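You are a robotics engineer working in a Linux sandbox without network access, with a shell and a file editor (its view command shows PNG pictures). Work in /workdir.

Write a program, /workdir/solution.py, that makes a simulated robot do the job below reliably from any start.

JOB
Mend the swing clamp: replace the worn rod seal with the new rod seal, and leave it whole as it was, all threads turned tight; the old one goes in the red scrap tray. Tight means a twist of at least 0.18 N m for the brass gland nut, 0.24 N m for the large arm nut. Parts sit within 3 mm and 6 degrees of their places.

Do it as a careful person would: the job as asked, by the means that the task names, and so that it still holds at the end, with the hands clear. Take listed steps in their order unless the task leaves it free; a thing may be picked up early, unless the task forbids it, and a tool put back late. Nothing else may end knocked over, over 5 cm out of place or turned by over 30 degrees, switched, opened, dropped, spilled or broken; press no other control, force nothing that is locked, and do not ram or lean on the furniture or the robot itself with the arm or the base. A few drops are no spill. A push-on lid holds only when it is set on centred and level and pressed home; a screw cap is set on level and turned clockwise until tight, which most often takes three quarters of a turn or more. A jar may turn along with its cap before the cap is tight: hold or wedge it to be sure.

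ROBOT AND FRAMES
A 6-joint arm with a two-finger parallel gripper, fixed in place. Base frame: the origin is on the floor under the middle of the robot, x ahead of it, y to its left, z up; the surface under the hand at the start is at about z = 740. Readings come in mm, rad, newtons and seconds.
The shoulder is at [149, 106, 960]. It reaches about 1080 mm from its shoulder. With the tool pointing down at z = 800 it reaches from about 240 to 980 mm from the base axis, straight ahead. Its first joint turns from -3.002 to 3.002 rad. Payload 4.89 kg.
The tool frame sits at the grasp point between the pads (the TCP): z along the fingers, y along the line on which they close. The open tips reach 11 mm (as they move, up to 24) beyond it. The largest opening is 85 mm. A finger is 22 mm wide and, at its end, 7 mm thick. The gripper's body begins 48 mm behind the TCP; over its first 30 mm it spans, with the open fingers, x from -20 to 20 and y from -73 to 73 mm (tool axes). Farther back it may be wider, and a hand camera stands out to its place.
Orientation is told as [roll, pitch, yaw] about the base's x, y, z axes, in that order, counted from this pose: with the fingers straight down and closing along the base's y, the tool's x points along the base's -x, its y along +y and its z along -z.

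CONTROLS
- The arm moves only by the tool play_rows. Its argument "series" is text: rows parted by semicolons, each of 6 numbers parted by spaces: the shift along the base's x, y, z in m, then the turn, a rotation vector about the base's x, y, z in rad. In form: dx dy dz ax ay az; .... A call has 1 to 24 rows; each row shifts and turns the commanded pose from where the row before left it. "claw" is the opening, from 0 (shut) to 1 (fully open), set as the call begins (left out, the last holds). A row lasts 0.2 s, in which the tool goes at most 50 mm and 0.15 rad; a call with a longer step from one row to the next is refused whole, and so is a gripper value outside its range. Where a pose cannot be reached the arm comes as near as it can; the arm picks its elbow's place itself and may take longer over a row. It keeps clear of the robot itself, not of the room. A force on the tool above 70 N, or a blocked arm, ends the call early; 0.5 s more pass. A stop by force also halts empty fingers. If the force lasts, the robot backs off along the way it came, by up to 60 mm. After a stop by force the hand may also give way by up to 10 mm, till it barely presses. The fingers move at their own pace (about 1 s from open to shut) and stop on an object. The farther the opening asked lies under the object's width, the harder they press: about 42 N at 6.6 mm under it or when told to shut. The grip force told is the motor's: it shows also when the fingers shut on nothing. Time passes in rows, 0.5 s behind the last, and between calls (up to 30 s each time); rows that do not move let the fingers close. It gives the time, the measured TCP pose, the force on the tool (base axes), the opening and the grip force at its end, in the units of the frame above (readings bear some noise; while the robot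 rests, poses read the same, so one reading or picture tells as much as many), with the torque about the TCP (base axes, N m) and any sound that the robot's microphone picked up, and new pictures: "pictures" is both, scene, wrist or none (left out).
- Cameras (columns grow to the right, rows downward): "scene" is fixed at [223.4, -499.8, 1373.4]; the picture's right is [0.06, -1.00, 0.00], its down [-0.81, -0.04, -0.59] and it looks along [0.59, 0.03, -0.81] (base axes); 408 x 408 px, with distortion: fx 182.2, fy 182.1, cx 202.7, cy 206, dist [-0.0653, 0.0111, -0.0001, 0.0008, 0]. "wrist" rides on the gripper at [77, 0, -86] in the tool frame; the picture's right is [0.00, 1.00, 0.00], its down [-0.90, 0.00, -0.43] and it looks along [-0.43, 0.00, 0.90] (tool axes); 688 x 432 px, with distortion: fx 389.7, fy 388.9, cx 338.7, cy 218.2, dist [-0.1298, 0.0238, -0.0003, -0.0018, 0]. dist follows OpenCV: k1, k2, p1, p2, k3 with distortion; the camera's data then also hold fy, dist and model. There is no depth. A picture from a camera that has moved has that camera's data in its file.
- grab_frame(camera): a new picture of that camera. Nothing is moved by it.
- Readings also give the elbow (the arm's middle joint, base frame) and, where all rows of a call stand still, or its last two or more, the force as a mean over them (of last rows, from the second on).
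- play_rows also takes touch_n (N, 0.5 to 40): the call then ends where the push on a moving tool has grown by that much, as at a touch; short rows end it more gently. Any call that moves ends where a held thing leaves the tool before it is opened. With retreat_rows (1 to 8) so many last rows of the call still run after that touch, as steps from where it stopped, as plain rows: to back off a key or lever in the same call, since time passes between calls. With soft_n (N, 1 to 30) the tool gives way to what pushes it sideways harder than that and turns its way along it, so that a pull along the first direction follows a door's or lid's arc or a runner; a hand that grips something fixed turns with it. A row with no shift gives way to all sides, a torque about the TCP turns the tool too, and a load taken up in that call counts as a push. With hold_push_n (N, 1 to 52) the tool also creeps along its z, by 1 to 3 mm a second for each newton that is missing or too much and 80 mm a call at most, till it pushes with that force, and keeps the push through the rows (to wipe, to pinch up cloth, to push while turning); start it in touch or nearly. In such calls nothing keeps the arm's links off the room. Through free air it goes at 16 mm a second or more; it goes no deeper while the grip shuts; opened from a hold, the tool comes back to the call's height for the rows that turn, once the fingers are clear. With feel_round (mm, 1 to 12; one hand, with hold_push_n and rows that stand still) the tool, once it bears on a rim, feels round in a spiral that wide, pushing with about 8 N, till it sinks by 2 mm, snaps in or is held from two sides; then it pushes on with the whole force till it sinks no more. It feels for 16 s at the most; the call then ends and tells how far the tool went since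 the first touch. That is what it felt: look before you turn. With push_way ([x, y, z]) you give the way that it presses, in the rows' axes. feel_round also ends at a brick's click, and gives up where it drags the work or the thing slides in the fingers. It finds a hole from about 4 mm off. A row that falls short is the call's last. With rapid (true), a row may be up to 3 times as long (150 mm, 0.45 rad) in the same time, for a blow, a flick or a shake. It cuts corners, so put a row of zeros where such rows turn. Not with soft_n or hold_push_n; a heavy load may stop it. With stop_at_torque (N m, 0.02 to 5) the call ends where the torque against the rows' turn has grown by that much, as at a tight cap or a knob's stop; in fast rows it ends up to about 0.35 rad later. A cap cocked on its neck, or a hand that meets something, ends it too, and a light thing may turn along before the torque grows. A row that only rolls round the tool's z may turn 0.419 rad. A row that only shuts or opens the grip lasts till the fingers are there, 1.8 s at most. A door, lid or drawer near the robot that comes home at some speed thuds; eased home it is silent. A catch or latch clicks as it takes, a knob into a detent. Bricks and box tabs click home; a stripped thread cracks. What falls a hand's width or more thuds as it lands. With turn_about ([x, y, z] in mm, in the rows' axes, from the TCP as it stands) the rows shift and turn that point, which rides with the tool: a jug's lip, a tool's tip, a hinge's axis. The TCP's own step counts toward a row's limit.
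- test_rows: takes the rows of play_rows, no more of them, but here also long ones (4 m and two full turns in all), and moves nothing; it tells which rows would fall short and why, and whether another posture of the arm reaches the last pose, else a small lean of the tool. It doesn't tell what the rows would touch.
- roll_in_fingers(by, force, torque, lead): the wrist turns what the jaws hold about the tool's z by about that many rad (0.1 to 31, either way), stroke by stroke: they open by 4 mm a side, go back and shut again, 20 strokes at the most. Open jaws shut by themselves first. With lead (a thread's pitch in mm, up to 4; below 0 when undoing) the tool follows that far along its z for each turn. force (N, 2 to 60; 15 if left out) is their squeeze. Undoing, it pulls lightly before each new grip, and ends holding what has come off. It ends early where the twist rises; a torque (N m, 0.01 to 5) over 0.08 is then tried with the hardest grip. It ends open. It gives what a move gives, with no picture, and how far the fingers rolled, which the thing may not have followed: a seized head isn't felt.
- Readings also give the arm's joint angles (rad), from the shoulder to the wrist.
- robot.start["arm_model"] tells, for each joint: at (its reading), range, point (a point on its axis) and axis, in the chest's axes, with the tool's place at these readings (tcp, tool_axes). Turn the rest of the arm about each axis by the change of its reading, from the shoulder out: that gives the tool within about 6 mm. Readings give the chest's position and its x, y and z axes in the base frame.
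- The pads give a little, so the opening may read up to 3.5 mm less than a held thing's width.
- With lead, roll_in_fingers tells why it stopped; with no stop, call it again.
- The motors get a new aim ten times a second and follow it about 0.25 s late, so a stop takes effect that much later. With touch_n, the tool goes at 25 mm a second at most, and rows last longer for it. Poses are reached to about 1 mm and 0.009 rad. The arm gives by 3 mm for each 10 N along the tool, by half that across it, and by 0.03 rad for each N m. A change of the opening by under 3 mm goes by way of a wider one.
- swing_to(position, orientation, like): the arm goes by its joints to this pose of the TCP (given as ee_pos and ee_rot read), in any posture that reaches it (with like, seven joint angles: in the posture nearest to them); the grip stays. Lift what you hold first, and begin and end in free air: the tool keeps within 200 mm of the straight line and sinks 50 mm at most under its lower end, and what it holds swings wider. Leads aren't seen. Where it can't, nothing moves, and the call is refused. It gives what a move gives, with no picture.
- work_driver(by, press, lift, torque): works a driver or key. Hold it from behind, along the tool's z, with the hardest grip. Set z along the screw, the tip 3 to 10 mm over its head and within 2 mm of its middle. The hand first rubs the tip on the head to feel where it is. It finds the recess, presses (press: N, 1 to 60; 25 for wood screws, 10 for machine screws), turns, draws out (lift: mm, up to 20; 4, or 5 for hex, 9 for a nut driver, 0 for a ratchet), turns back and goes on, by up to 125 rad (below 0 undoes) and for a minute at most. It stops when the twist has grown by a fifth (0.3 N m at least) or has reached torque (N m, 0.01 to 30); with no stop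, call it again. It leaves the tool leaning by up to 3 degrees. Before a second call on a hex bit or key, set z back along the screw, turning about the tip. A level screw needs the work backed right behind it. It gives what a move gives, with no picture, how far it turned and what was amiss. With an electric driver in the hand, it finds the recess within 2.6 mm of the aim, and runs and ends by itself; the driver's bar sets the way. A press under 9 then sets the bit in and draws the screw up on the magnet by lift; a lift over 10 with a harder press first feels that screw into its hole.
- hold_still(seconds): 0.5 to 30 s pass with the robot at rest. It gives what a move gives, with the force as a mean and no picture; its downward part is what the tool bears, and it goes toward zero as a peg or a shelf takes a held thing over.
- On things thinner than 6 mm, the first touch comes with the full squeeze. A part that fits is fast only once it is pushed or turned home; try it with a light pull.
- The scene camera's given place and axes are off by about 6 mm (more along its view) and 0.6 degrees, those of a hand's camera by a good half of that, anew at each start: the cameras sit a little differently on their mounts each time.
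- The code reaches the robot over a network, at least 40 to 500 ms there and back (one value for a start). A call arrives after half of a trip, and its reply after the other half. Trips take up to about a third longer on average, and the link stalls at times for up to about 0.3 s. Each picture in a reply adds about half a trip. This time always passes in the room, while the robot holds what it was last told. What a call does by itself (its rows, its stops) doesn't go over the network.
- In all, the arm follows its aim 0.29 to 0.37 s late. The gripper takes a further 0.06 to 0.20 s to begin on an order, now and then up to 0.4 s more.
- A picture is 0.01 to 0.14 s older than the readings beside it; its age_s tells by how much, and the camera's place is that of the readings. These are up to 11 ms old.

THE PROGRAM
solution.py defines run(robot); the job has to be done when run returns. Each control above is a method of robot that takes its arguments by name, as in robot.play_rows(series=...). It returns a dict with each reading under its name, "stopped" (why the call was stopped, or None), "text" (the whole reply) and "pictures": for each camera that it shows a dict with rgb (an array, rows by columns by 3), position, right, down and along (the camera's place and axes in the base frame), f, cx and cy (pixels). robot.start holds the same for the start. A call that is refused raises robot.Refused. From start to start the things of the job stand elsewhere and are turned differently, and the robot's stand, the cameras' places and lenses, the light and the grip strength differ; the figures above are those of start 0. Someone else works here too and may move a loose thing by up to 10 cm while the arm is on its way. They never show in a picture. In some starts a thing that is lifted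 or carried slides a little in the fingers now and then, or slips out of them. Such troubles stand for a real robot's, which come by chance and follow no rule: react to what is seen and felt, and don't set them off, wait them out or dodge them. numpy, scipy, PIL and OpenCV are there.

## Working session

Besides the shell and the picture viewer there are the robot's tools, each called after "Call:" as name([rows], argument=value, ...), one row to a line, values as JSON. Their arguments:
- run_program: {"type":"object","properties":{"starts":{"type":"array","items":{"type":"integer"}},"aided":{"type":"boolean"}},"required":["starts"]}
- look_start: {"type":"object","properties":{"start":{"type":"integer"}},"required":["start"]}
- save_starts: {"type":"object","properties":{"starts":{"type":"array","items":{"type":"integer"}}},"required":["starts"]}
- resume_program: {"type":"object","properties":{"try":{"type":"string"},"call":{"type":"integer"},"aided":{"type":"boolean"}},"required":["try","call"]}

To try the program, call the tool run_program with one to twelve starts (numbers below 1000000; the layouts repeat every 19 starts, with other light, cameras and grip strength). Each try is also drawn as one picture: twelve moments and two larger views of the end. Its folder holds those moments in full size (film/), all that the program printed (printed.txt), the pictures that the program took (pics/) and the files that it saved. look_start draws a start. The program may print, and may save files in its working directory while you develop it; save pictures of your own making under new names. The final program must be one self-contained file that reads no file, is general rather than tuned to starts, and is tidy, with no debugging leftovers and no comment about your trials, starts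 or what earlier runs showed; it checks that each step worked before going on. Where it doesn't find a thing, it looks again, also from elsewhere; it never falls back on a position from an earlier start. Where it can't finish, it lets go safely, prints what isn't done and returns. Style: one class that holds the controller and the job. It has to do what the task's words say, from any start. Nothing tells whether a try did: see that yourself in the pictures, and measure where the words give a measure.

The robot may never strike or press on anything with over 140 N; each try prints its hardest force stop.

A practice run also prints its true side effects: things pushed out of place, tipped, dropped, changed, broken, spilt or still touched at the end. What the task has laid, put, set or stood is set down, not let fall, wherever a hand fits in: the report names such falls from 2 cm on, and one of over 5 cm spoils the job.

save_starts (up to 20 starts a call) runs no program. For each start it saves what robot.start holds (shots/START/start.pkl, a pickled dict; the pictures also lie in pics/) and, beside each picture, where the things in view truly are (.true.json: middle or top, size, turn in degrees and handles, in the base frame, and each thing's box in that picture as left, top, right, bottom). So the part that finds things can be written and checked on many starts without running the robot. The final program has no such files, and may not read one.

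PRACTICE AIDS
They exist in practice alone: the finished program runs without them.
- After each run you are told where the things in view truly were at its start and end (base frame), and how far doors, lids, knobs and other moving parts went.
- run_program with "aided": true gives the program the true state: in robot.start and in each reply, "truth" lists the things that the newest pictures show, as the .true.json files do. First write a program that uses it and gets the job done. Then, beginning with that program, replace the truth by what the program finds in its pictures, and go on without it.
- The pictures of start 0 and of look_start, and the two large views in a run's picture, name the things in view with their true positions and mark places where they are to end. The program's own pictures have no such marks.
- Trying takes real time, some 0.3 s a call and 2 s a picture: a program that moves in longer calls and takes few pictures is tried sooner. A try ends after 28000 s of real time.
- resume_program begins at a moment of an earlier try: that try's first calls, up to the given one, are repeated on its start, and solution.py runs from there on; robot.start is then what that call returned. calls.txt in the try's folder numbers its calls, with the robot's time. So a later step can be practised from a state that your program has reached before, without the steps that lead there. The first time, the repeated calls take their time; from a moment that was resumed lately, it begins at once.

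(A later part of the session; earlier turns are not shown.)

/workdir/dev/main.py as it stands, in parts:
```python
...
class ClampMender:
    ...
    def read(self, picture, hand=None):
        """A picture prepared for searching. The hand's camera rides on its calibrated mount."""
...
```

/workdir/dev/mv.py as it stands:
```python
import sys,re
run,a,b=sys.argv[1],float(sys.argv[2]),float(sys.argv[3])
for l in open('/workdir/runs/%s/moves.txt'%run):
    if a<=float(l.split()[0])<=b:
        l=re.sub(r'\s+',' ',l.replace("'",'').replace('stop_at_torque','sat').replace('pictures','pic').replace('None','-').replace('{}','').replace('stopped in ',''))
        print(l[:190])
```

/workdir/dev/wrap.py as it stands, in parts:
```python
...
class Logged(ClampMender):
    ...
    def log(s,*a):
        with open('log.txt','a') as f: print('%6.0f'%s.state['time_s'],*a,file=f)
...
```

```bash
cd /workdir; python3 dev/mv.py 027_start8 520 640 | cut -c1-230; grep -v share runs/027_start8/log.txt | awk '$1>=560 && $1<=750' | grep -E "measure_hold|q0\.[89]|PRINT" | cut -c1-170 | head -40
```

```text
 523 12 0 aim [ 689.9 -174.15 860.62] [ 0. 0. -0.79] err [-0.2 0.45 -2.32 1.41 4.24 2.88] F [-2.63, 0.53, -5.71] M [0.02, -0.06, 0.01] w 23.8 g 39.6 
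 525 8 34 aim [ 689.9 -174.15 856.62] [ 0. 0. -2.36] err [-0. -0.15 -0.42 2.83 -0.01 -2.33] F [0.5, -1.1, 0.3] M [0.0, 0.01, -0.01] w 33.5 g 0.0 
 529 12 0 aim [ 689.9 -174.15 860.94] [ 0. 0. -0.79] err [ 0.5 -0.35 -4.34 -1.41 4.24 2.88] F [5.09, -2.08, -6.78] M [-0.04, -0.05, -0.03] w 23.7 g 39.9 
 531 8 34 aim [ 689.9 -174.15 856.94] [ 0. 0. -2.36] err [-0.1 1.15 0.96 2.12 2.12 -0.33] F [0.3, 0.1, 0.7] M [0.0, 0.01, 0.02] w 34.4 g 0.1 
 535 12 0 aim [ 689.9 -174.15 861.25] [ 0. 0. -0.79] err [-0. 0.35 -2.75 0.01 2.83 -2.12] F [-0.26, -0.83, -7.86] M [-0.02, 0.02, 0.02] w 24.2 g 40.0 
 538 8 34 aim [ 689.9 -174.15 857.25] [ 0. 0. -2.36] err [ 0.4 1.15 0.65 2.13 2.12 -2.33] F [0.0, 0.3, -0.8] M [-0.02, 0.02, 0.02] w 33.8 g 0.0 
 542 12 0 aim [ 689.9 -174.15 861.56] [ 0. 0. -0.79] err [-0.5 0.85 -3.16 2.12 7.78 2.89] F [-3.94, 1.61, -7.0] M [0.05, 0.01, -0.01] w 24.2 g 39.7 
 544 8 34 aim [ 689.9 -174.15 857.56] [ 0. 0. -2.36] err [ 0.5 0.35 1.14 5.65 -1.42 -0.32] F [-0.5, -0.1, -0.3] M [-0.02, -0.01, -0.03] w 33.6 g 0.1 
 548 12 0 aim [ 689.9 -174.15 861.87] [ 0. 0. -0.79] err [-0. 0.55 -2.77 0.71 6.36 2.88] F [-2.3, -0.63, -6.02] M [-0.02, -0.05, -0.01] w 24.1 g 40.3 
 550 8 34 aim [ 689.9 -174.15 857.87] [ 0. 0. -2.36] err [ 0.5 0.35 0.53 4.24 -0.01 -3.33] F [0.1, 0.1, 0.2] M [0.01, 0.01, 0.01] w 33.9 g 0.0 
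 554 12 0 aim [ 689.9 -174.15 862.19] [ 0. 0. -0.79] err [ 0.5 0.15 2.21 -1.41 5.66 -0.12] F [-0.15, 0.26, -0.64] M [-0.01, 0.01, 0.04] w 23.6 g 39.9 
 555 4 - {touch_n: 6} aim [ 689.9 -174.15 870.19] [ 0. 0. -0.79] err [-0.2 1.35 1.81 0.01 7.07 -0.11] F [0.8, 0.8, 0.0] M [0.03, 0.01, 0.01] w 23.6 g 39.8 
 556 1 - {touch_n: 15} aim [ 689.9 -174.15 873.37] [ 0. 0. -0.79] err [-0.2 0.35 0.53 0.01 7.07 -0.11] F [-0.5, 0.2, -0.6] M [-0.01, -0.01, -0.02] w 23.6 g 39.5 
 558 2 - aim [ 689.9 -174.15 941.37] [ 0. 0. -0.79] err [-3.9 1.25 4.33 0.01 7.07 -0.11] F [0.3, 0.4, -0.2] M [0.01, 0.0, -0.02] w 23.6 g 39.6 
 562 11 - aim [ 569.83 -352.15 941.37] [-0. 0. 0.] err [ 0.67 1.95 1.63 -4.99 4.01 -4.99] F [-0.23, -0.46, -0.52] M [0.01, -0.01, 0.02] w 23.6 g 40.3 
 563 3 - aim [ 569.83 -352.15 941.37] [-0. 0. 0.] err [-0.13 -1.15 0.53 4. 2.01 3. ] F [-0.05, 0.0, -0.25] M [0.0, 0.02, 0.05] w 23.6 g 40.1 
 564 1 - {pic: wrist} aim [ 569.83 -352.15 941.37] [-0. 0. 0.] err [-0.13 -1.05 0.63 4. 2.01 3. ] F [-0.08, -0.09, -0.51] M [0.01, -0.02, 0.02] w 23.6 g 39.5 
 566 1 - aim [ 582.01 -352.17 941.37] [ 0. -0.04 -0. ] err [ 0.79 -1.13 0.23 3. -1.22 4.12] F [-0.6, -0.2, -0.9] M [0.01, 0.04, -0.01] w 23.6 g 40.2 
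 568 8 - aim [ 582.01 -352.17 809.82] [ 0. -0.04 -0. ] err [ 0.19 -0.53 -1.02 2. -3.22 4.08] F [0.21, -0.43, -0.81] M [0.01, 0.04, 0.04] w 23.6 g 39.8 
 572 16 - {touch_n: 3.0} aim [ 582.01 -352.17 782.3 ] [ 0. -0.04 -0. ] err [ 0.09 -1.83 0. 2. -1.22 4.08] F [-0.2, 0.1, 0.4] M [0.04, 0.02, -0.01] w 0.0 g 32.8 row 12: the force on the tool 
 573 1 12.0 aim [ 582.1 -354. 782.3] [ 0. -0.04 0. ] err [-0.1 0.1 0.2 0. -1. 1. ] F [-0.17, 0.04, 0.6] M [0.01, 0.02, 0.01] w 12.2 g 0.0 
 581 32 - {touch_n: 15} aim [ 582.1 -354. 941.37] [ 0. -0.04 0. ] err [-0.1 -0.2 1.33 0. -1. 1. ] F [-0.2, -0.9, -0.3] M [-0.04, 0.0, 0.04] w 12.2 g 0.0 
 583 3 85 aim [ 574.83 -356.27 942.72] [0. 0. 0.] err [-0.43 -0.23 1.78 6. 0.01 5. ] F [-0.27, -0.2, -0.01] M [-0.02, 0.0, 0.02] w 85.4 g 0.0 
 584 3 - aim [ 574.83 -356.27 942.72] [0. 0. 0.] err [-0.13 0.47 0.08 -4. 2.01 -3. ] F [0.07, 0.3, -0.03] M [0.02, 0.0, 0.0] w 85.4 g 0.1 
 586 1 - {pic: wrist} aim [ 574.83 -356.27 942.72] [0. 0. 0.] err [-0.13 0.47 0.08 -4. 2.01 -3. ] F [-0.11, -0.16, 0.17] M [0.01, -0.02, -0.01] w 85.4 g 0.0 
 589 4 85 aim [ 577.58 -357.11 941.37] [ 0. -0.25 0. ] err [ 1.02 0.21 -0.17 -6.78 4.01 -4.72] F [0.24, 0.17, 0.23] M [0.01, 0.03, 0.02] w 85.4 g 0.0 
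 590 1 - {pic: wrist} aim [ 577.58 -357.11 941.37] [ 0. -0.25 0. ] err [ 1.02 0.21 -0.17 -4.84 4.01 -5.23] F [-0.21, 0.12, 0.06] M [0.02, -0.01, 0.01] w 85.4 g 0.0 
 594 12 85 aim [ 580.83 -348.13 941.37] [ 0. -0.25 -1.3 ] err [ 0.07 0.03 -1.37 0. -0. -6. ] F [0.06, 0.07, 0.17] M [-0.01, -0.04, 0.0] w 85.4 g 0.1 
 595 1 - {pic: wrist} aim [ 580.83 -348.13 941.37] [ 0. -0.25 -1.3 ] err [ 0.07 0.03 -1.47 -0. -0. -4. ] F [-0.2, 0.08, -0.09] M [0.02, 0.02, 0.0] w 85.4 g 0.1 
 600 21 85 aim [ 585.36 -362.65 941.37] [ 0. -0.25 1.3 ] err [-0.96 -0.65 -1.67 -0.35 -4.93 -9.24] F [0.33, -0.2, -0.12] M [-0.01, -0.02, -0.01] w 85.4 g 0.0 
 602 3 - aim [ 585.36 -362.65 941.37] [ 0. -0.25 1.3 ] err [ 0.04 -0.45 -0.47 1.74 2.53 -0.26] F [0.34, -0.07, 0.11] M [-0.02, 0.0, 0.01] w 85.4 g 0.0 
 602 1 - {pic: wrist} aim [ 585.36 -362.65 941.37] [ 0. -0.25 1.3 ] err [ 0.04 -0.45 -0.47 1.74 2.53 -0.26] F [0.22, -0.11, 0.08] M [0.02, 0.01, -0.01] w 85.4 g 0.0 
 608 12 40 aim [ 585.54 -354.65 941.37] [ 0. 0. -0.] err [ 0.96 -0.55 0.13 4. 5. -1.01] F [0.8, -0.3, 0.1] M [0.03, 0.02, 0.02] w 40.3 g 0.2 
 610 8 40 aim [ 585.54 -354.65 811.35] [ 0. 0. -0.] err [-1.04 0.85 1.55 4. 5. -0.01] F [-0.1, 0.01, -0.1] M [-0.01, 0.0, 0.03] w 40.3 g 0.1 
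 612 3 - aim [ 585.54 -354.65 811.35] [ 0. 0. -0.] err [ 0.76 -0.45 0.65 2. -3. 0. ] F [-0.02, 0.06, -0.14] M [0.01, -0.03, 0.01] w 40.3 g 0.0 
 613 1 - {pic: wrist} aim [ 585.54 -354.65 811.35] [ 0. 0. -0.] err [ 0.76 -0.45 0.65 2. -3. 0. ] F [0.1, 0.45, 0.06] M [0.02, 0.01, 0.0] w 40.3 g 0.0 
 614 3 - aim [ 585.25 -354.55 792.02] [ 0. 0. -0.] err [ 0.95 -0.45 -1.12 2. -3. 0. ] F [0.03, -0.18, -0.31] M [-0.02, 0.0, -0.01] w 40.3 g 0.1 
 616 3 - aim [ 585.25 -354.55 792.02] [ 0. 0. -0.] err [ 0.45 -0.95 -0.22 2. -3. 0. ] F [0.2, 0.16, 0.2] M [0.01, 0.01, 0.02] w 40.3 g 0.0 
 618 7 - {touch_n: 4.0} aim [ 585.25 -354.55 767.02] [ 0. 0. -0.] err [-0.15 -0.05 0.58 2. -3. 0. ] F [-0.6, -0.4, -0.4] M [0.0, 0.01, -0.03] w 40.3 g 0.0 
 620 1 0 aim [ 585.25 -354.55 767.02] [ 0. 0. -0.] err [-0.15 0.05 0.38 -7. -2. -0.01] F [-0.08, 0.01, -0.19] M [-0.02, -0.01, 0.0] w 22.6 g 39.6 
 621 3 - {touch_n: 15} aim [ 585.25 -354.55 782.02] [ 0. 0. -0.] err [-0.15 -0.05 -0.92 -7. -2. -0.01] F [0.4, -0.2, 0.3] M [-0.01, 0.01, -0.03] w 22.6 g 39.8 
 624 4 - aim [ 585.25 -354.55 941.37] [ 0. 0. -0.] err [-0.55 3.05 -1.87 -9. -2. -0.01] F [0.9, -0.1, 0.6] M [0.02, 0.02, -0.02] w 0.2 g 25.9 
 625 1 12.2 aim [ 584.7 -351.5 939.5] [-0.01 -0. 0. ] err [ 0. -0.2 -0.2 2. 0. 0. ] F [0.15, 0.03, -0.05] M [-0.02, -0.02, -0.03] w 12.2 g 0.1 
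 627 3 85 aim [ 577.72 -354.1 942.72] [0. 0. 0.] err [-0.22 -0.4 0.18 5. 4. -0.01] F [-0.42, -0.01, 0.11] M [0.02, -0.01, -0.01] w 85.3 g 0.1 
 628 1 - {pic: wrist} aim [ 577.72 -354.1 942.72] [0. 0. 0.] err [-0.12 -0.4 0.08 5. 4. -0.01] F [0.18, -0.29, 0.03] M [0.01, -0.03, 0.01] w 85.3 g 0.1 
 632 4 85 aim [ 621.32 -331.78 941.37] [ 0. -0.25 0. ] err [ 0.88 -1.72 0.93 6.79 6. 1.71] F [0.67, -0.02, 0.1] M [0.02, 0.03, -0.01] w 85.3 g 0.0 
 633 3 - aim [ 621.32 -331.78 941.37] [ 0. -0.25 0. ] err [ 0.38 -0.42 -0.17 -4.84 -3. 0.76] F [-0.07, -0.07, 0.36] M [-0.02, -0.02, 0.03] w 85.3 g 0.0 
 634 1 - {pic: wrist} aim [ 621.32 -331.78 941.37] [ 0. -0.25 0. ] err [ 0.38 -0.42 -0.17 -4.84 -3. 0.76] F [-0.29, 0.12, -0.11] M [-0.01, 0.02, 0.03] w 85.3 g 0.1 
 638 12 85 aim [ 624.57 -322.8 941.37] [ 0. -0.25 -1.3 ] err [-0.97 -1.5 0.93 -4.29 -3.21 5.5 ] F [0.15, -0.18, 0.1] M [0.02, 0.01, 0.0] w 85.3 g 0.1 
 639 3 - aim [ 624.57 -322.8 941.37] [ 0. -0.25 -1.3 ] err [ 0.63 0.2 -0.17 -0.84 6.8 -3.73] F [-0.02, 0.11, 0.08] M [0.03, -0.01, -0.03] w 85.3 g 0.0 
 640 1 - {pic: wrist} aim [ 624.57 -322.8 941.37] [ 0. -0.25 -1.3 ] err [ 0.63 0.1 -0.17 -0.84 6.8 -3.73] F [0.03, 0.15, 0.19] M [0.01, -0.03, 0.02] w 85.3 g 0.0 
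   564   fit v19 measure_hold GLAND_NUT q0.34 [ 570.41 -353.37  915.3 ] [ 0.12 -0.22 90.24] brass gla err [ 0.43 -0.4   9.3 ] yaw -35.0 tilt 1
   564   fit v19 measure_hold GLAND_NUT q0.57 [ 566.69 -352.91  911.7 ] [-1.75 -0.22 90.24] brass gla err [-3.58  0.06  5.69] yaw -35.0 tilt 1
   564   fit v19 measure_hold GLAND_NUT q0.78 [ 568.11 -353.06  906.58] [ 2.29 -0.22 90.24] brass gla err [-1.53 -0.09  0.57] yaw -35.0 tilt 1
   572 PRINT Setback: the brass gland nut slipped out of the fingers.
   586   fit v20 match_lying GLAND_NUT q0.86 [ 585.11 -354.76  739.39] [0. 0. 0.] brass gla err [-0.89 -0.76 -0.61] yaw -29.0 tilt 0
   586   fit v20 match_lying GLAND_NUT q0.93 [ 533.55 -281.1   739.21] [0. 0. 0.] brass gla err [-0.45 -0.1  -0.79] yaw 45.0 tilt 0
   602   fit v23 match_lying GLAND_NUT q0.89 [ 585.54 -354.65  739.35] [0. 0. 0.] brass gla err [-0.46 -0.65 -0.65] yaw -29.0 tilt 0
   624 PRINT Setback: the brass gland nut slipped out of the fingers.
   628   fit v25 match_lying GLAND_NUT q0.81 [ 628.85 -329.43  751.28] [25.85 90.    0.  ] brass gla err [-1.05 -0.35  0.28] yaw -116.0 tilt 90
   628   fit v25 match_lying GLAND_NUT q0.95 [ 533.49 -281.11  739.14] [0. 0. 0.] brass gla err [-0.51 -0.11 -0.86] yaw 45.0 tilt 0
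   659   fit v29 match_lying GLAND_NUT q0.85 [ 629.23 -329.17  751.04] [25.81 90.    0.  ] brass gla err [-0.67 -0.09  0.04] yaw -116.0 tilt 90
   676   fit v30 measure_hold GLAND_NUT q0.93 [ 577.85 -364.4   912.28] [-0.19 27.26 -0.18] brass gla err [-0.03 -0.38 -0.72] yaw -25.0 tilt 27
   676   fit v30 measure_hold GLAND_NUT q0.92 [ 577.73 -364.43  912.36] [-0.19 27.   -0.18] brass gla err [-0.19 -0.41 -0.62] yaw -25.0 tilt 27
   676   fit v30 measure_hold GLAND_NUT q0.93 [ 577.85 -364.4   912.28] [-0.19 27.26 -0.18] brass gla err [-0.03 -0.38 -0.72] yaw -25.0 tilt 27
   692   fit v31 match_lying GLAND_NUT q0.86 [ 587.06 -353.79  739.49] [0. 0. 0.] brass gla err [ 0.06 -0.79 -0.51] yaw -23.0 tilt 0
   692   fit v31 match_lying GLAND_NUT q0.89 [ 533.72 -281.18  739.28] [0. 0. 0.] brass gla err [-0.28 -0.18 -0.72] yaw 45.0 tilt 0
   709   fit v34 match_lying GLAND_NUT q0.93 [ 587.09 -353.55  739.69] [0. 0. 0.] brass gla err [ 0.09 -0.55 -0.31] yaw -23.0 tilt 0
   721   fit v35 match_lying GLAND_NUT q0.80 [ 586.72 -353.69  740.37] [ 0.  0. 90.] brass gla err [-0.28 -0.69  0.37] yaw -23.0 tilt 0
   738   fit v36 measure_hold GLAND_NUT q0.86 [678.14 -88.48 912.95] [-0.38  0.09 -0.44] brass gla err [0.16 0.58 0.95] yaw -113.0 tilt 0
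   738   fit v36 measure_hold GLAND_NUT q0.93 [678.09 -89.64 911.53] [-0.88  0.08 -0.44] brass gla err [ 0.11 -0.5  -0.47] yaw -113.0 tilt 0
   738   fit v36 measure_hold GLAND_NUT q0.92 [678.07 -90.63 910.74] [-2.32  0.08 -0.44] brass gla err [ 0.09 -1.27 -1.27] yaw -113.0 tilt 0
```

```bash
cd /workdir; python3 dev/mv.py 027_start6 666 760 | cut -c1-210 | grep -v "pic:" | awk 'NR<=12 || ($1>734)'; echo; python3 dev/mv.py 027_start7 679 706 | cut -c1-230; echo; python3 dev/mv.py 027_start10 1239 1272 | cut -c1-230; grep -E "height_on_seat" runs/027_*/log.txt | grep -E "SEAL|PLATE|ARM " | cut -c5-180
```

```text
 666 3 - aim [ 689.62 -213.31 939.29] [ 0. -0.52 -1.57] err [-0.22 -0.19 0.11 -1.4 -1.73 -1.21] F [-0.08, 0.11, 0.11] M [0.03, 0.0, 0.0] w 36.0 g 37.9 
 668 3 - aim [ 689.43 -214.89 935.28] [ 0. -0.54 -1.57] err [ 0.37 -0.21 0.12 -4.56 -3.43 -2.16] F [-0.06, -0.34, -0.01] M [0.0, -0.01, -0.03] w 36.0 g 37.6 
 671 27 - {touch_n: 4.0} aim [ 689.43 -214.89 898.9 ] [ 0. -0.54 -1.57] err [ 0.67 -0.11 0. -4.56 -3.43 -2.16] F [-0.1, 0.9, 0.1] M [0.0, -0.03, 0.0] w 36.0 g 38.5 row 11: the force on the t
 696 3 - {hold_push_n: 5, feel_round: 3, push_way: [0, 0, -1]} aim [ 690.4 -214.9 834.2] [-0.01 -0.54 -1.54] err [0. 0. 0. 0. 0. 0.] F [0.06, -0.06, 2.58] M [0.05, -0.03, -0.06] w 36.0 g 37.
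 697 2 - {touch_n: 4.0} aim [ 690.4 -214.9 833.8] [-0.01 -0.54 -1.54] err [ 0. 0. 0. -1.94 -1.78 0.03] F [-0.6, 0.1, 0.3] M [0.02, 0.02, 0.01] w 36.0 g 37.6 row 2: the force on the tool chan
 698 1 46 aim [ 690.4 -214.9 833.8] [-0.01 -0.54 -1.54] err [ 0. 0. 0. -1.94 -1.78 0.03] F [0.15, 0.06, 0.41] M [-0.03, -0.01, 0.01] w 46.2 g 0.0 
 704 22 - {touch_n: 15} aim [ 690.4 -214.9 939.29] [-0.01 -0.54 -1.54] err [ 0.8 0.4 -1.09 -1.94 -1.78 0.03] F [0.3, 0.3, 0.0] M [-0.03, 0.0, 0.0] w 46.2 g 0.2 
 709 17 85 aim [ 530.38 -474.83 941.78] [0. 0. 0.] err [-0.28 0.13 -0.88 0. -3. 0. ] F [-0.48, -0.45, 0.02] M [0.0, 0.03, -0.01] w 84.6 g 0.1 
 714 12 68 aim [ 532.4 -438.8 941.69] [ 0. 0. -1.57] err [ 0.9 -0.7 -0.09 -4. -2.01 0.44] F [-0.3, 0.8, -0.4] M [0.01, 0.0, -0.01] w 67.8 g 0.1 
 717 8 68 aim [ 532.4 -438.8 808.23] [ 0. 0. -1.57] err [-0.2 0.5 1.67 -2. -1.01 2.44] F [-0.2, -0.33, -0.4] M [-0.01, -0.04, 0.0] w 67.8 g 0.0 
 718 3 - aim [ 532.4 -438.8 808.23] [ 0. 0. -1.57] err [-0.5 0.6 -0.43 -2. -1.01 2.44] F [-0.37, -0.3, -0.15] M [0.0, 0.0, 0.0] w 67.8 g 0.1 
 721 3 - aim [ 532.75 -438.63 788.17] [ 0. 0. -1.57] err [ 0.75 0.43 -0.67 -2. -1. 3.07] F [-0.26, -0.19, 0.03] M [0.0, 0.0, 0.0] w 67.8 g 0.0 
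 736 3 - aim [ 689.61 -184.47 926.15] [ 0. -0. -1.57] err [ 0.29 -1.23 -0.65 -1.52 5.01 -6.3 ] F [0.09, -0.09, -2.41] M [0.04, -0.03, 0.0] w 50.2 g 37.1 
 738 3 - aim [ 689.61 -184.47 926.15] [ 0. -0. -1.57] err [ 0.29 0.27 -0.15 -3.54 -2. 1.73] F [0.05, -0.09, -2.17] M [0.09, 0.01, -0.02] w 50.2 g 37.7 
 742 26 - {touch_n: 4.0} aim [ 689.61 -184.47 869. ] [ 0. -0. -1.57] err [ 0.09 -0.23 0. 0.46 -1. 1.73] F [0.1, -1.0, -3.1] M [0.09, 0.0, 0.05] w 50.2 g 37.8 row 17: the force on the tool ch
 754 3 - {hold_push_n: 5, feel_round: 3, push_way: [0, 0, -1]} aim [ 689.9 -184.3 829. ] [ 0. -0.01 -1.57] err [0. 0. 0. 0. 0. 0.] F [0.73, -4.15, -1.01] M [0.03, -0.02, 0.03] w 50.2 g 37.4 
 756 2 - {touch_n: 4.0} aim [ 689.9 -184.3 827.9] [ 0. -0.01 -1.57] err [-0.1 -0.1 0. 3. 0. 2. ] F [2.3, -3.7, -3.6] M [0.07, 0.01, 0.09] w 50.2 g 38.0 row 2: the force on the tool changed b
 757 1 62 aim [ 689.9 -184.3 827.9] [ 0. -0.01 -1.57] err [-0.6 1.4 0.2 3. 0. 2. ] F [0.49, -0.91, -0.79] M [0.0, -0.01, 0.02] w 61.7 g 0.1 

 679 1 - {pic: wrist} aim [ 740.12 -163.5 939.71] [ 0. -0.52 -1.58] err [ 0.08 -0.6 0.29 -0.4 0. 1.45] F [0.09, 0.06, 0.01] M [-0.01, -0.01, 0.02] w 35.7 g 40.3 
 681 3 - aim [ 740.17 -163.33 932.84] [-0.01 -0.53 -1.57] err [ 0.83 0.43 -0.34 -0.93 -1.74 2.23] F [0.07, -0.08, -0.33] M [-0.03, -0.03, 0.03] w 35.7 g 40.0 
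 684 27 - {touch_n: 4.0} aim [ 740.17 -163.33 896.4 ] [-0.01 -0.53 -1.57] err [-0.27 0.93 0. -0.93 -1.74 2.23] F [-0.7, -0.2, -0.4] M [0.0, -0.01, 0.01] w 35.7 g 39.6 row 11: the force on th
 695 3 - {hold_push_n: 5, feel_round: 3, push_way: [0, 0, -1]} aim [ 739.5 -162.2 831.4] [ 0. -0.53 -1.57] err [0. 0. 0. 0. 0. 0.] F [-0.48, 0.42, 1.43] M [-0.01, 0.0, -0.02] w 35.7 g 39.3 r
 696 2 - {touch_n: 4.0} aim [ 739.5 -162.2 831.4] [ 0. -0.53 -1.57] err [ 0. 0. 0. 0. -0. -0.] F [-0.1, 0.1, 0.7] M [-0.03, 0.02, -0.04] w 35.7 g 39.7 row 2: the force on the tool changed by
 698 1 46 aim [ 739.5 -162.2 831.4] [ 0. -0.53 -1.57] err [-0.1 0. 0. 0. -0. -0. ] F [0.31, -0.09, 0.13] M [0.01, -0.01, -0.01] w 46.1 g 0.0 
 703 22 - {touch_n: 15} aim [ 739.5 -162.2 939.71] [ 0. -0.53 -1.57] err [-1.1 0.7 -0.41 -0. -1.72 1.01] F [0.1, -0.4, -0.5] M [0.0, -0.01, 0.0] w 46.1 g 0.0 
 704 1 - {pic: wrist} aim [ 739.5 -162.2 939.71] [ 0. -0.53 -1.57] err [-1. 0.6 -0.21 0. -0. -0. ] F [-0.11, -0.24, -0.27] M [0.01, 0.01, 0.01] w 46.1 g 0.0 

 1239 1 - {pic: wrist} aim [ 804.89 -320.34 940.42] [0. 0. 0.] err [-0.69 0.14 -0.02 -4.99 -3.02 3.33] F [-0.04, 0.0, -3.55] M [-0.03, 0.01, -0.04] w 30.0 g 49.6 
 1240 3 - aim [ 803.89 -320.31 936.57] [ 0. -0. -0.] err [-0.99 0.21 -0.17 -5.46 1.5 -1.23] F [-0.25, 0.12, -3.5] M [0.01, -0.04, -0.02] w 30.0 g 49.0 
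 1243 12 - {touch_n: 4.0} aim [ 803.89 -320.31 903.5 ] [ 0. -0. -0.] err [-0.39 0.41 0. -5.46 2.5 -1.23] F [1.0, -0.5, -3.1] M [-0.03, 0.05, -0.03] w 30.0 g 49.8 row 11: the force on the too
 1263 3 - {hold_push_n: 5, feel_round: 3, push_way: [0, 0, -1]} aim [ 803.7 -319.2 892.9] [ 0. -0. -0.03] err [0. 0. 0. 0. 0. 0.] F [1.31, -0.18, 0.4] M [-0.03, -0.21, 0.04] w 30.0 g 49.8 
 1265 2 - {touch_n: 4.0} aim [ 803.7 -319.2 893. ] [ 0. -0. -0.03] err [ 0.2 0. 0. 1.08 2.97 -2. ] F [0.6, 0.3, -2.6] M [-0.02, -0.09, 0.0] w 30.0 g 49.7 row 2: the force on the tool changed
 1266 1 46 aim [ 803.7 -319.2 893. ] [ 0. -0. -0.03] err [ 0.2 0. 0.1 1.08 2.97 -2. ] F [0.12, -0.12, -0.5] M [-0.01, 0.02, -0.02] w 46.7 g 0.1 
 1269 10 - {touch_n: 15} aim [ 803.7 -319.2 940.42] [ 0. -0. -0.03] err [-0.5 0.1 -0.72 1.08 2.97 -2. ] F [-0.1, -0.5, 0.3] M [-0.03, 0.01, 0.01] w 46.7 g 0.0 
 1270 1 - {pic: wrist} aim [ 803.7 -319.2 940.42] [ 0. -0. -0.03] err [-0.6 0. -0.72 1.08 2.97 -2. ] F [-0.18, -0.15, 0.22] M [0.0, -0.01, -0.01] w 46.7 g 0.0 
/027_start10/log.txt:   173   fit v13 height_on_seat ARM q0.98 [ 839.68 -320.4   867.86] [0.   0.   0.11] clamp arm err [-0.32 -0.47  1.36] yaw -90.0 tilt 0
/027_start10/log.txt:   558   fit v20 height_on_seat PLATE q1.00 [ 840.11 -320.21  807.08] [ 0.    0.   -0.04] gland pla err [ 0.11 -0.21  1.08] yaw -90.0 tilt 0
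/027_start10/log.txt:   597   fit v22 height_on_seat SEAL q0.68 [ 839.8  -319.85  801.11] [0.  0.  0.1] worn rod  err [-0.2   0.15  1.11] yaw -90.0 tilt 0
/027_start10/log.txt:   692   fit v28 height_on_seat SEAL q0.74 [ 839.78 -319.92  801.18] [0.  0.  0.1] new rod s err [-0.22  1.08  1.18] yaw -62.0 tilt 0
/027_start10/log.txt:   751   fit v32 height_on_seat PLATE q1.00 [ 839.9  -320.01  806.56] [0.   0.   0.25] gland pla err [-0.1  -0.01  0.56] yaw -90.0 tilt 0
/027_start10/log.txt:  1270   fit v44 height_on_seat ARM q0.99 [ 839.6  -320.16  868.1 ] [ 0.    0.   -1.49] clamp arm err [-0.38 -0.25  1.6 ] yaw -92.0 tilt 0
/027_start11/log.txt:   176   fit v15 height_on_seat ARM q0.96 [ 739.59 -170.23  867.19] [ 0.  0. -0.] clamp arm err [-0.41 -0.23  0.69] yaw -90.0 tilt 0
/027_start11/log.txt:   567   fit v21 height_on_seat PLATE q1.00 [ 739.7  -170.02  806.24] [ 0.    0.   -0.12] gland pla err [-0.3  -0.02  0.24] yaw -90.0 tilt 0
/027_start11/log.txt:   605   fit v23 height_on_seat SEAL q0.68 [ 740.03 -169.97  800.81] [ 0.    0.   -0.01] worn rod  err [0.03 0.03 0.81] yaw -90.0 tilt 0
/027_start11/log.txt:   694   fit v29 height_on_seat SEAL q0.76 [ 739.81 -169.96  800.76] [ 0.    0.   -0.01] new rod s err [-0.19  0.04  0.76] yaw -73.0 tilt 0
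/027_start11/log.txt:   743   fit v33 height_on_seat PLATE q0.99 [ 739.31 -170.34  806.47] [ 0.    0.   -0.29] gland pla err [-0.69  0.66  0.47] yaw -90.0 tilt 0
/027_start11/log.txt:  1295   fit v47 height_on_seat ARM q0.99 [ 740.07 -170.61  867.3 ] [0.   0.   0.32] clamp arm err [0.07 0.19 0.8 ] yaw -90.0 tilt 0
/027_start6/log.txt:   176   fit v14 height_on_seat ARM q1.00 [ 689.67 -220.06  867.13] [0.   0.   0.02] clamp arm err [-0.33 -0.07  0.63] yaw -90.0 tilt 0
/027_start6/log.txt:   558   fit v20 height_on_seat PLATE q1.00 [ 689.58 -220.28  806.  ] [ 0.    0.   -0.13] gland pla err [-0.42 -0.28  0.  ] yaw -90.0 tilt 0
/027_start6/log.txt:   595   fit v22 height_on_seat SEAL q0.71 [ 689.68 -219.88  800.85] [ 0.    0.   -0.06] worn rod  err [-0.32  0.12  0.85] yaw -90.0 tilt 0
/027_start6/log.txt:   704   fit v28 height_on_seat SEAL q0.75 [ 690.3  -220.03  800.72] [ 0.    0.   -0.06] new rod s err [ 0.3  -0.03  0.72] yaw 123.0 tilt 0
/027_start6/log.txt:   763   fit v32 height_on_seat PLATE q1.00 [ 689.15 -219.83  805.81] [ 0.   0.  -0.1] gland pla err [-0.85  0.17 -0.19] yaw -90.0 tilt 0
/027_start6/log.txt:  1256   fit v44 height_on_seat ARM q0.99 [ 689.79 -220.27  867.15] [ 0.    0.   -0.01] clamp arm err [-0.21 -0.26  0.65] yaw -90.0 tilt 0
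/027_start7/log.txt:   181   fit v14 height_on_seat ARM q0.99 [ 739.58 -170.44  867.32] [ 0.    0.   -0.27] clamp arm err [-0.42 -0.28  0.82] yaw -90.0 tilt 0
/027_start7/log.txt:   563   fit v20 height_on_seat PLATE q1.00 [ 739.78 -170.25  806.73] [ 0.    0.   -0.39] gland pla err [-0.22 -0.25  0.73] yaw -90.0 tilt 0
/027_start7/log.txt:   602   fit v22 height_on_seat SEAL q0.67 [ 740.11 -170.07  800.37] [ 0.    0.   -0.27] worn rod  err [ 0.11 -0.07  0.37] yaw -90.0 tilt 0
/027_start7/log.txt:   704   fit v28 height_on_seat SEAL q0.78 [ 740.02 -170.01  800.56] [ 0.    0.   -0.27] new rod s err [ 0.02 -0.01  0.56] yaw 157.0 tilt 0
/027_start7/log.txt:   758   fit v32 height_on_seat PLATE q1.00 [ 739.92 -170.3   806.74] [0.  0.  0.3] gland pla err [-0.08 -0.3   0.74] yaw -89.0 tilt 0
/027_start7/log.txt:  1263   fit v44 height_on_seat ARM q1.00 [ 739.76 -170.67  867.81] [ 0.   0.  -0.3] clamp arm err [-0.24 -0.49  1.31] yaw -90.0 tilt 0
/027_start8/log.txt:   181   fit v14 height_on_seat ARM q1.00 [ 689.64 -220.22  866.9 ] [ 0.    0.   -0.05] clamp arm err [-0.36 -0.19  0.4 ] yaw -90.0 tilt 0
/027_start8/log.txt:   758   fit v37 height_on_seat PLATE q0.98 [ 689.81 -219.73  806.04] [ 0.    0.   -0.22] gland pla err [-0.19  0.27  0.04] yaw -90.0 tilt 0
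/027_start8/log.txt:   797   fit v39 height_on_seat SEAL q0.71 [ 690.08 -219.86  800.66] [ 0.    0.   -0.08] worn rod  err [0.08 0.14 0.66] yaw -90.0 tilt 0
/027_start8/log.txt:   905   fit v45 height_on_seat SEAL q0.78 [ 689.78 -219.9   800.58] [ 0.    0.   -0.08] new rod s err [-0.22  0.1   0.58] yaw -133.0 tilt 0
/027_start8/log.txt:   960   fit v49 height_on_seat PLATE q0.99 [ 690.18 -219.87  806.02] [ 0.    0.   -0.56] gland pla err [0.18 0.13 0.02] yaw -90.0 tilt 0
/027_start8/log.txt:  1497   fit v61 height_on_seat ARM q0.99 [ 689.72 -220.31  866.75] [ 0.    0.   -0.15] clamp arm err [-0.28 -0.22  0.25] yaw -90.0 tilt 0
/027_start9/log.txt:   166   fit v14 height_on_seat ARM q0.89 [ 839.63 -270.23  867.43] [ 0.    0.   -0.07] clamp arm err [-0.37 -0.18  0.93] yaw -90.0 tilt 0
/027_start9/log.txt:   524   fit v20 height_on_seat PLATE q1.00 [ 839.92 -269.72  806.94] [ 0.    0.   -0.18] gland pla err [-0.08  0.28  0.94] yaw -90.0 tilt 0
/027_start9/log.txt:   560   fit v22 height_on_seat SEAL q0.71 [ 840.23 -269.63  800.67] [ 0.    0.   -0.01] worn rod  err [0.23 0.37 0.67] yaw -90.0 tilt 0
/027_start9/log.txt:   648   fit v28 height_on_seat SEAL q0.76 [ 839.97 -269.45  800.26] [ 0.    0.   -0.01] new rod s err [-0.03  0.55  0.26] yaw 47.0 tilt 0
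/027_start9/log.txt:   692   fit v32 height_on_seat PLATE q0.99 [ 840.33 -269.65  806.79] [ 0.    0.   -0.48] gland pla err [0.33 0.35 0.79] yaw -90.0 tilt 0
/027_start9/log.txt:  1151   fit v44 height_on_seat ARM q0.96 [ 839.89 -269.99  867.99] [ 0.    0.   -0.19] clamp arm err [-0.11  0.13  1.49] yaw -90.0 tilt 0
```

```bash
cd /workdir/dev; cat > margins.py <<'E'
import sys,re,glob,collections,numpy as np
np.set_printoptions(precision=2,suppress=True,linewidth=200)
SEAT={'SEAL':60,'PLATE':66,'ARM':127,'GLAND_NUT':84,'ARM_NUT':143}
H=collections.defaultdict(list); Q=collections.defaultdict(list); cal=[]
for run in sorted(sum([glob.glob('/workdir/runs/'+a+'*') for a in sys.argv[1:]],[])):
    L=open(run+'/log.txt').read().split('\n'); best={}
    for i,l in enumerate(L):
        m=re.match(r'\s*(\d+)\s+fit v(\d+) (\w+) (\w+) q([\d.]+) \[([^\]]*)\] \[([^\]]*)\]',l)
        if not m: continue
        t,n,who,name,q,p,a=m.groups(); p=np.array(p.split(),float); q=float(q)
        if who=='calibrate': z=p[2]; cal.append((run[-11:],n,q,p)); continue
        sh=[float(x.split()[-1]) for x in L[i+1:i+3] if 'share' in x and 'fit' not in x] if 'share' in L[i+1] else []
        if who=='height_on_seat': H[name].append(p[2]-z-SEAT[name]); Q[who,name].append(q+0.3*sh[0])
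        elif who=='measure_hold': best[who,name,n]=max(best.get((who,name,n),0),q)
        else:
            f=q*(min(1,.2+sh[0]) if len(sh)>1 else 1)*min(1,.6+.5*sh[-1]); best[who,name,n]=max(best.get((who,name,n),0),f)
    for (who,name,n),q in best.items(): Q[who,name].append(q)
for k,v in H.items(): print('height',k,len(v),np.percentile(v,[0,10,50,90,100]))
for k,v in sorted(Q.items()): print(k,len(v),np.sort(v)[:6],'median %.2f'%np.median(v))
print('cal first',np.sort([c[2] for c in cal[::2]])[:5],'all',np.sort([c[2] for c in cal[1::2]])[:5],'z',np.array([c[3][2] for c in cal[1::2]]))
E
python3 margins.py 023 027
```

```text
height ARM_NUT 16 [-0.4   0.13  0.35  0.8   1.06]
height ARM 16 [0.21 0.25 0.41 0.69 0.82]
height GLAND_NUT 32 [-0.53 -0.35 -0.    0.36  0.71]
height PLATE 16 [0.12 0.21 0.62 0.74 0.77]
height SEAL 16 [0.09 0.35 0.77 1.19 1.29]
('height_on_seat', 'ARM') 16 [1.19 1.25 1.26 1.26 1.28 1.28] median 1.29
('height_on_seat', 'ARM_NUT') 16 [0.88 0.88 0.88 0.88 0.9  0.92] median 0.93
('height_on_seat', 'GLAND_NUT') 32 [1.2  1.21 1.22 1.22 1.22 1.22] median 1.24
('height_on_seat', 'PLATE') 16 [1.28 1.29 1.29 1.29 1.29 1.29] median 1.30
('height_on_seat', 'SEAL') 16 [0.92 0.95 0.96 0.96 0.98 0.99] median 1.02
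('match_lying', 'ARM') 16 [0.85 0.86 0.86 0.87 0.89 0.89] median 0.92
('match_lying', 'ARM_NUT') 16 [0.69 0.71 0.74 0.75 0.76 0.77] median 0.84
('match_lying', 'GLAND_NUT') 43 [0.   0.69 0.73 0.73 0.75 0.76] median 0.82
('match_lying', 'PLATE') 16 [0.66 0.74 0.77 0.79 0.8  0.83] median 0.87
('match_lying', 'SEAL') 24 [0.65 0.67 0.7  0.71 0.72 0.72] median 0.80
('measure_hold', 'ARM') 16 [0.73 0.76 0.79 0.81 0.83 0.84] median 0.86
('measure_hold', 'ARM_NUT') 23 [0.64 0.66 0.67 0.67 0.67 0.67] median 0.72
('measure_hold', 'GLAND_NUT') 35 [0.75 0.78 0.82 0.84 0.84 0.84] median 0.90
('measure_hold', 'PLATE') 16 [0.82 0.88 0.88 0.89 0.9  0.91] median 0.94
('measure_hold', 'SEAL') 8 [0.88 0.95 0.96 0.97 0.97 0.97] median 0.97
cal first [0.82 0.86 0.89 0.9  0.91] all [0.85 0.86 0.86 0.87 0.87] z [739.84 739.7  740.42 739.96 739.69 740.11 739.37 740.17]
```

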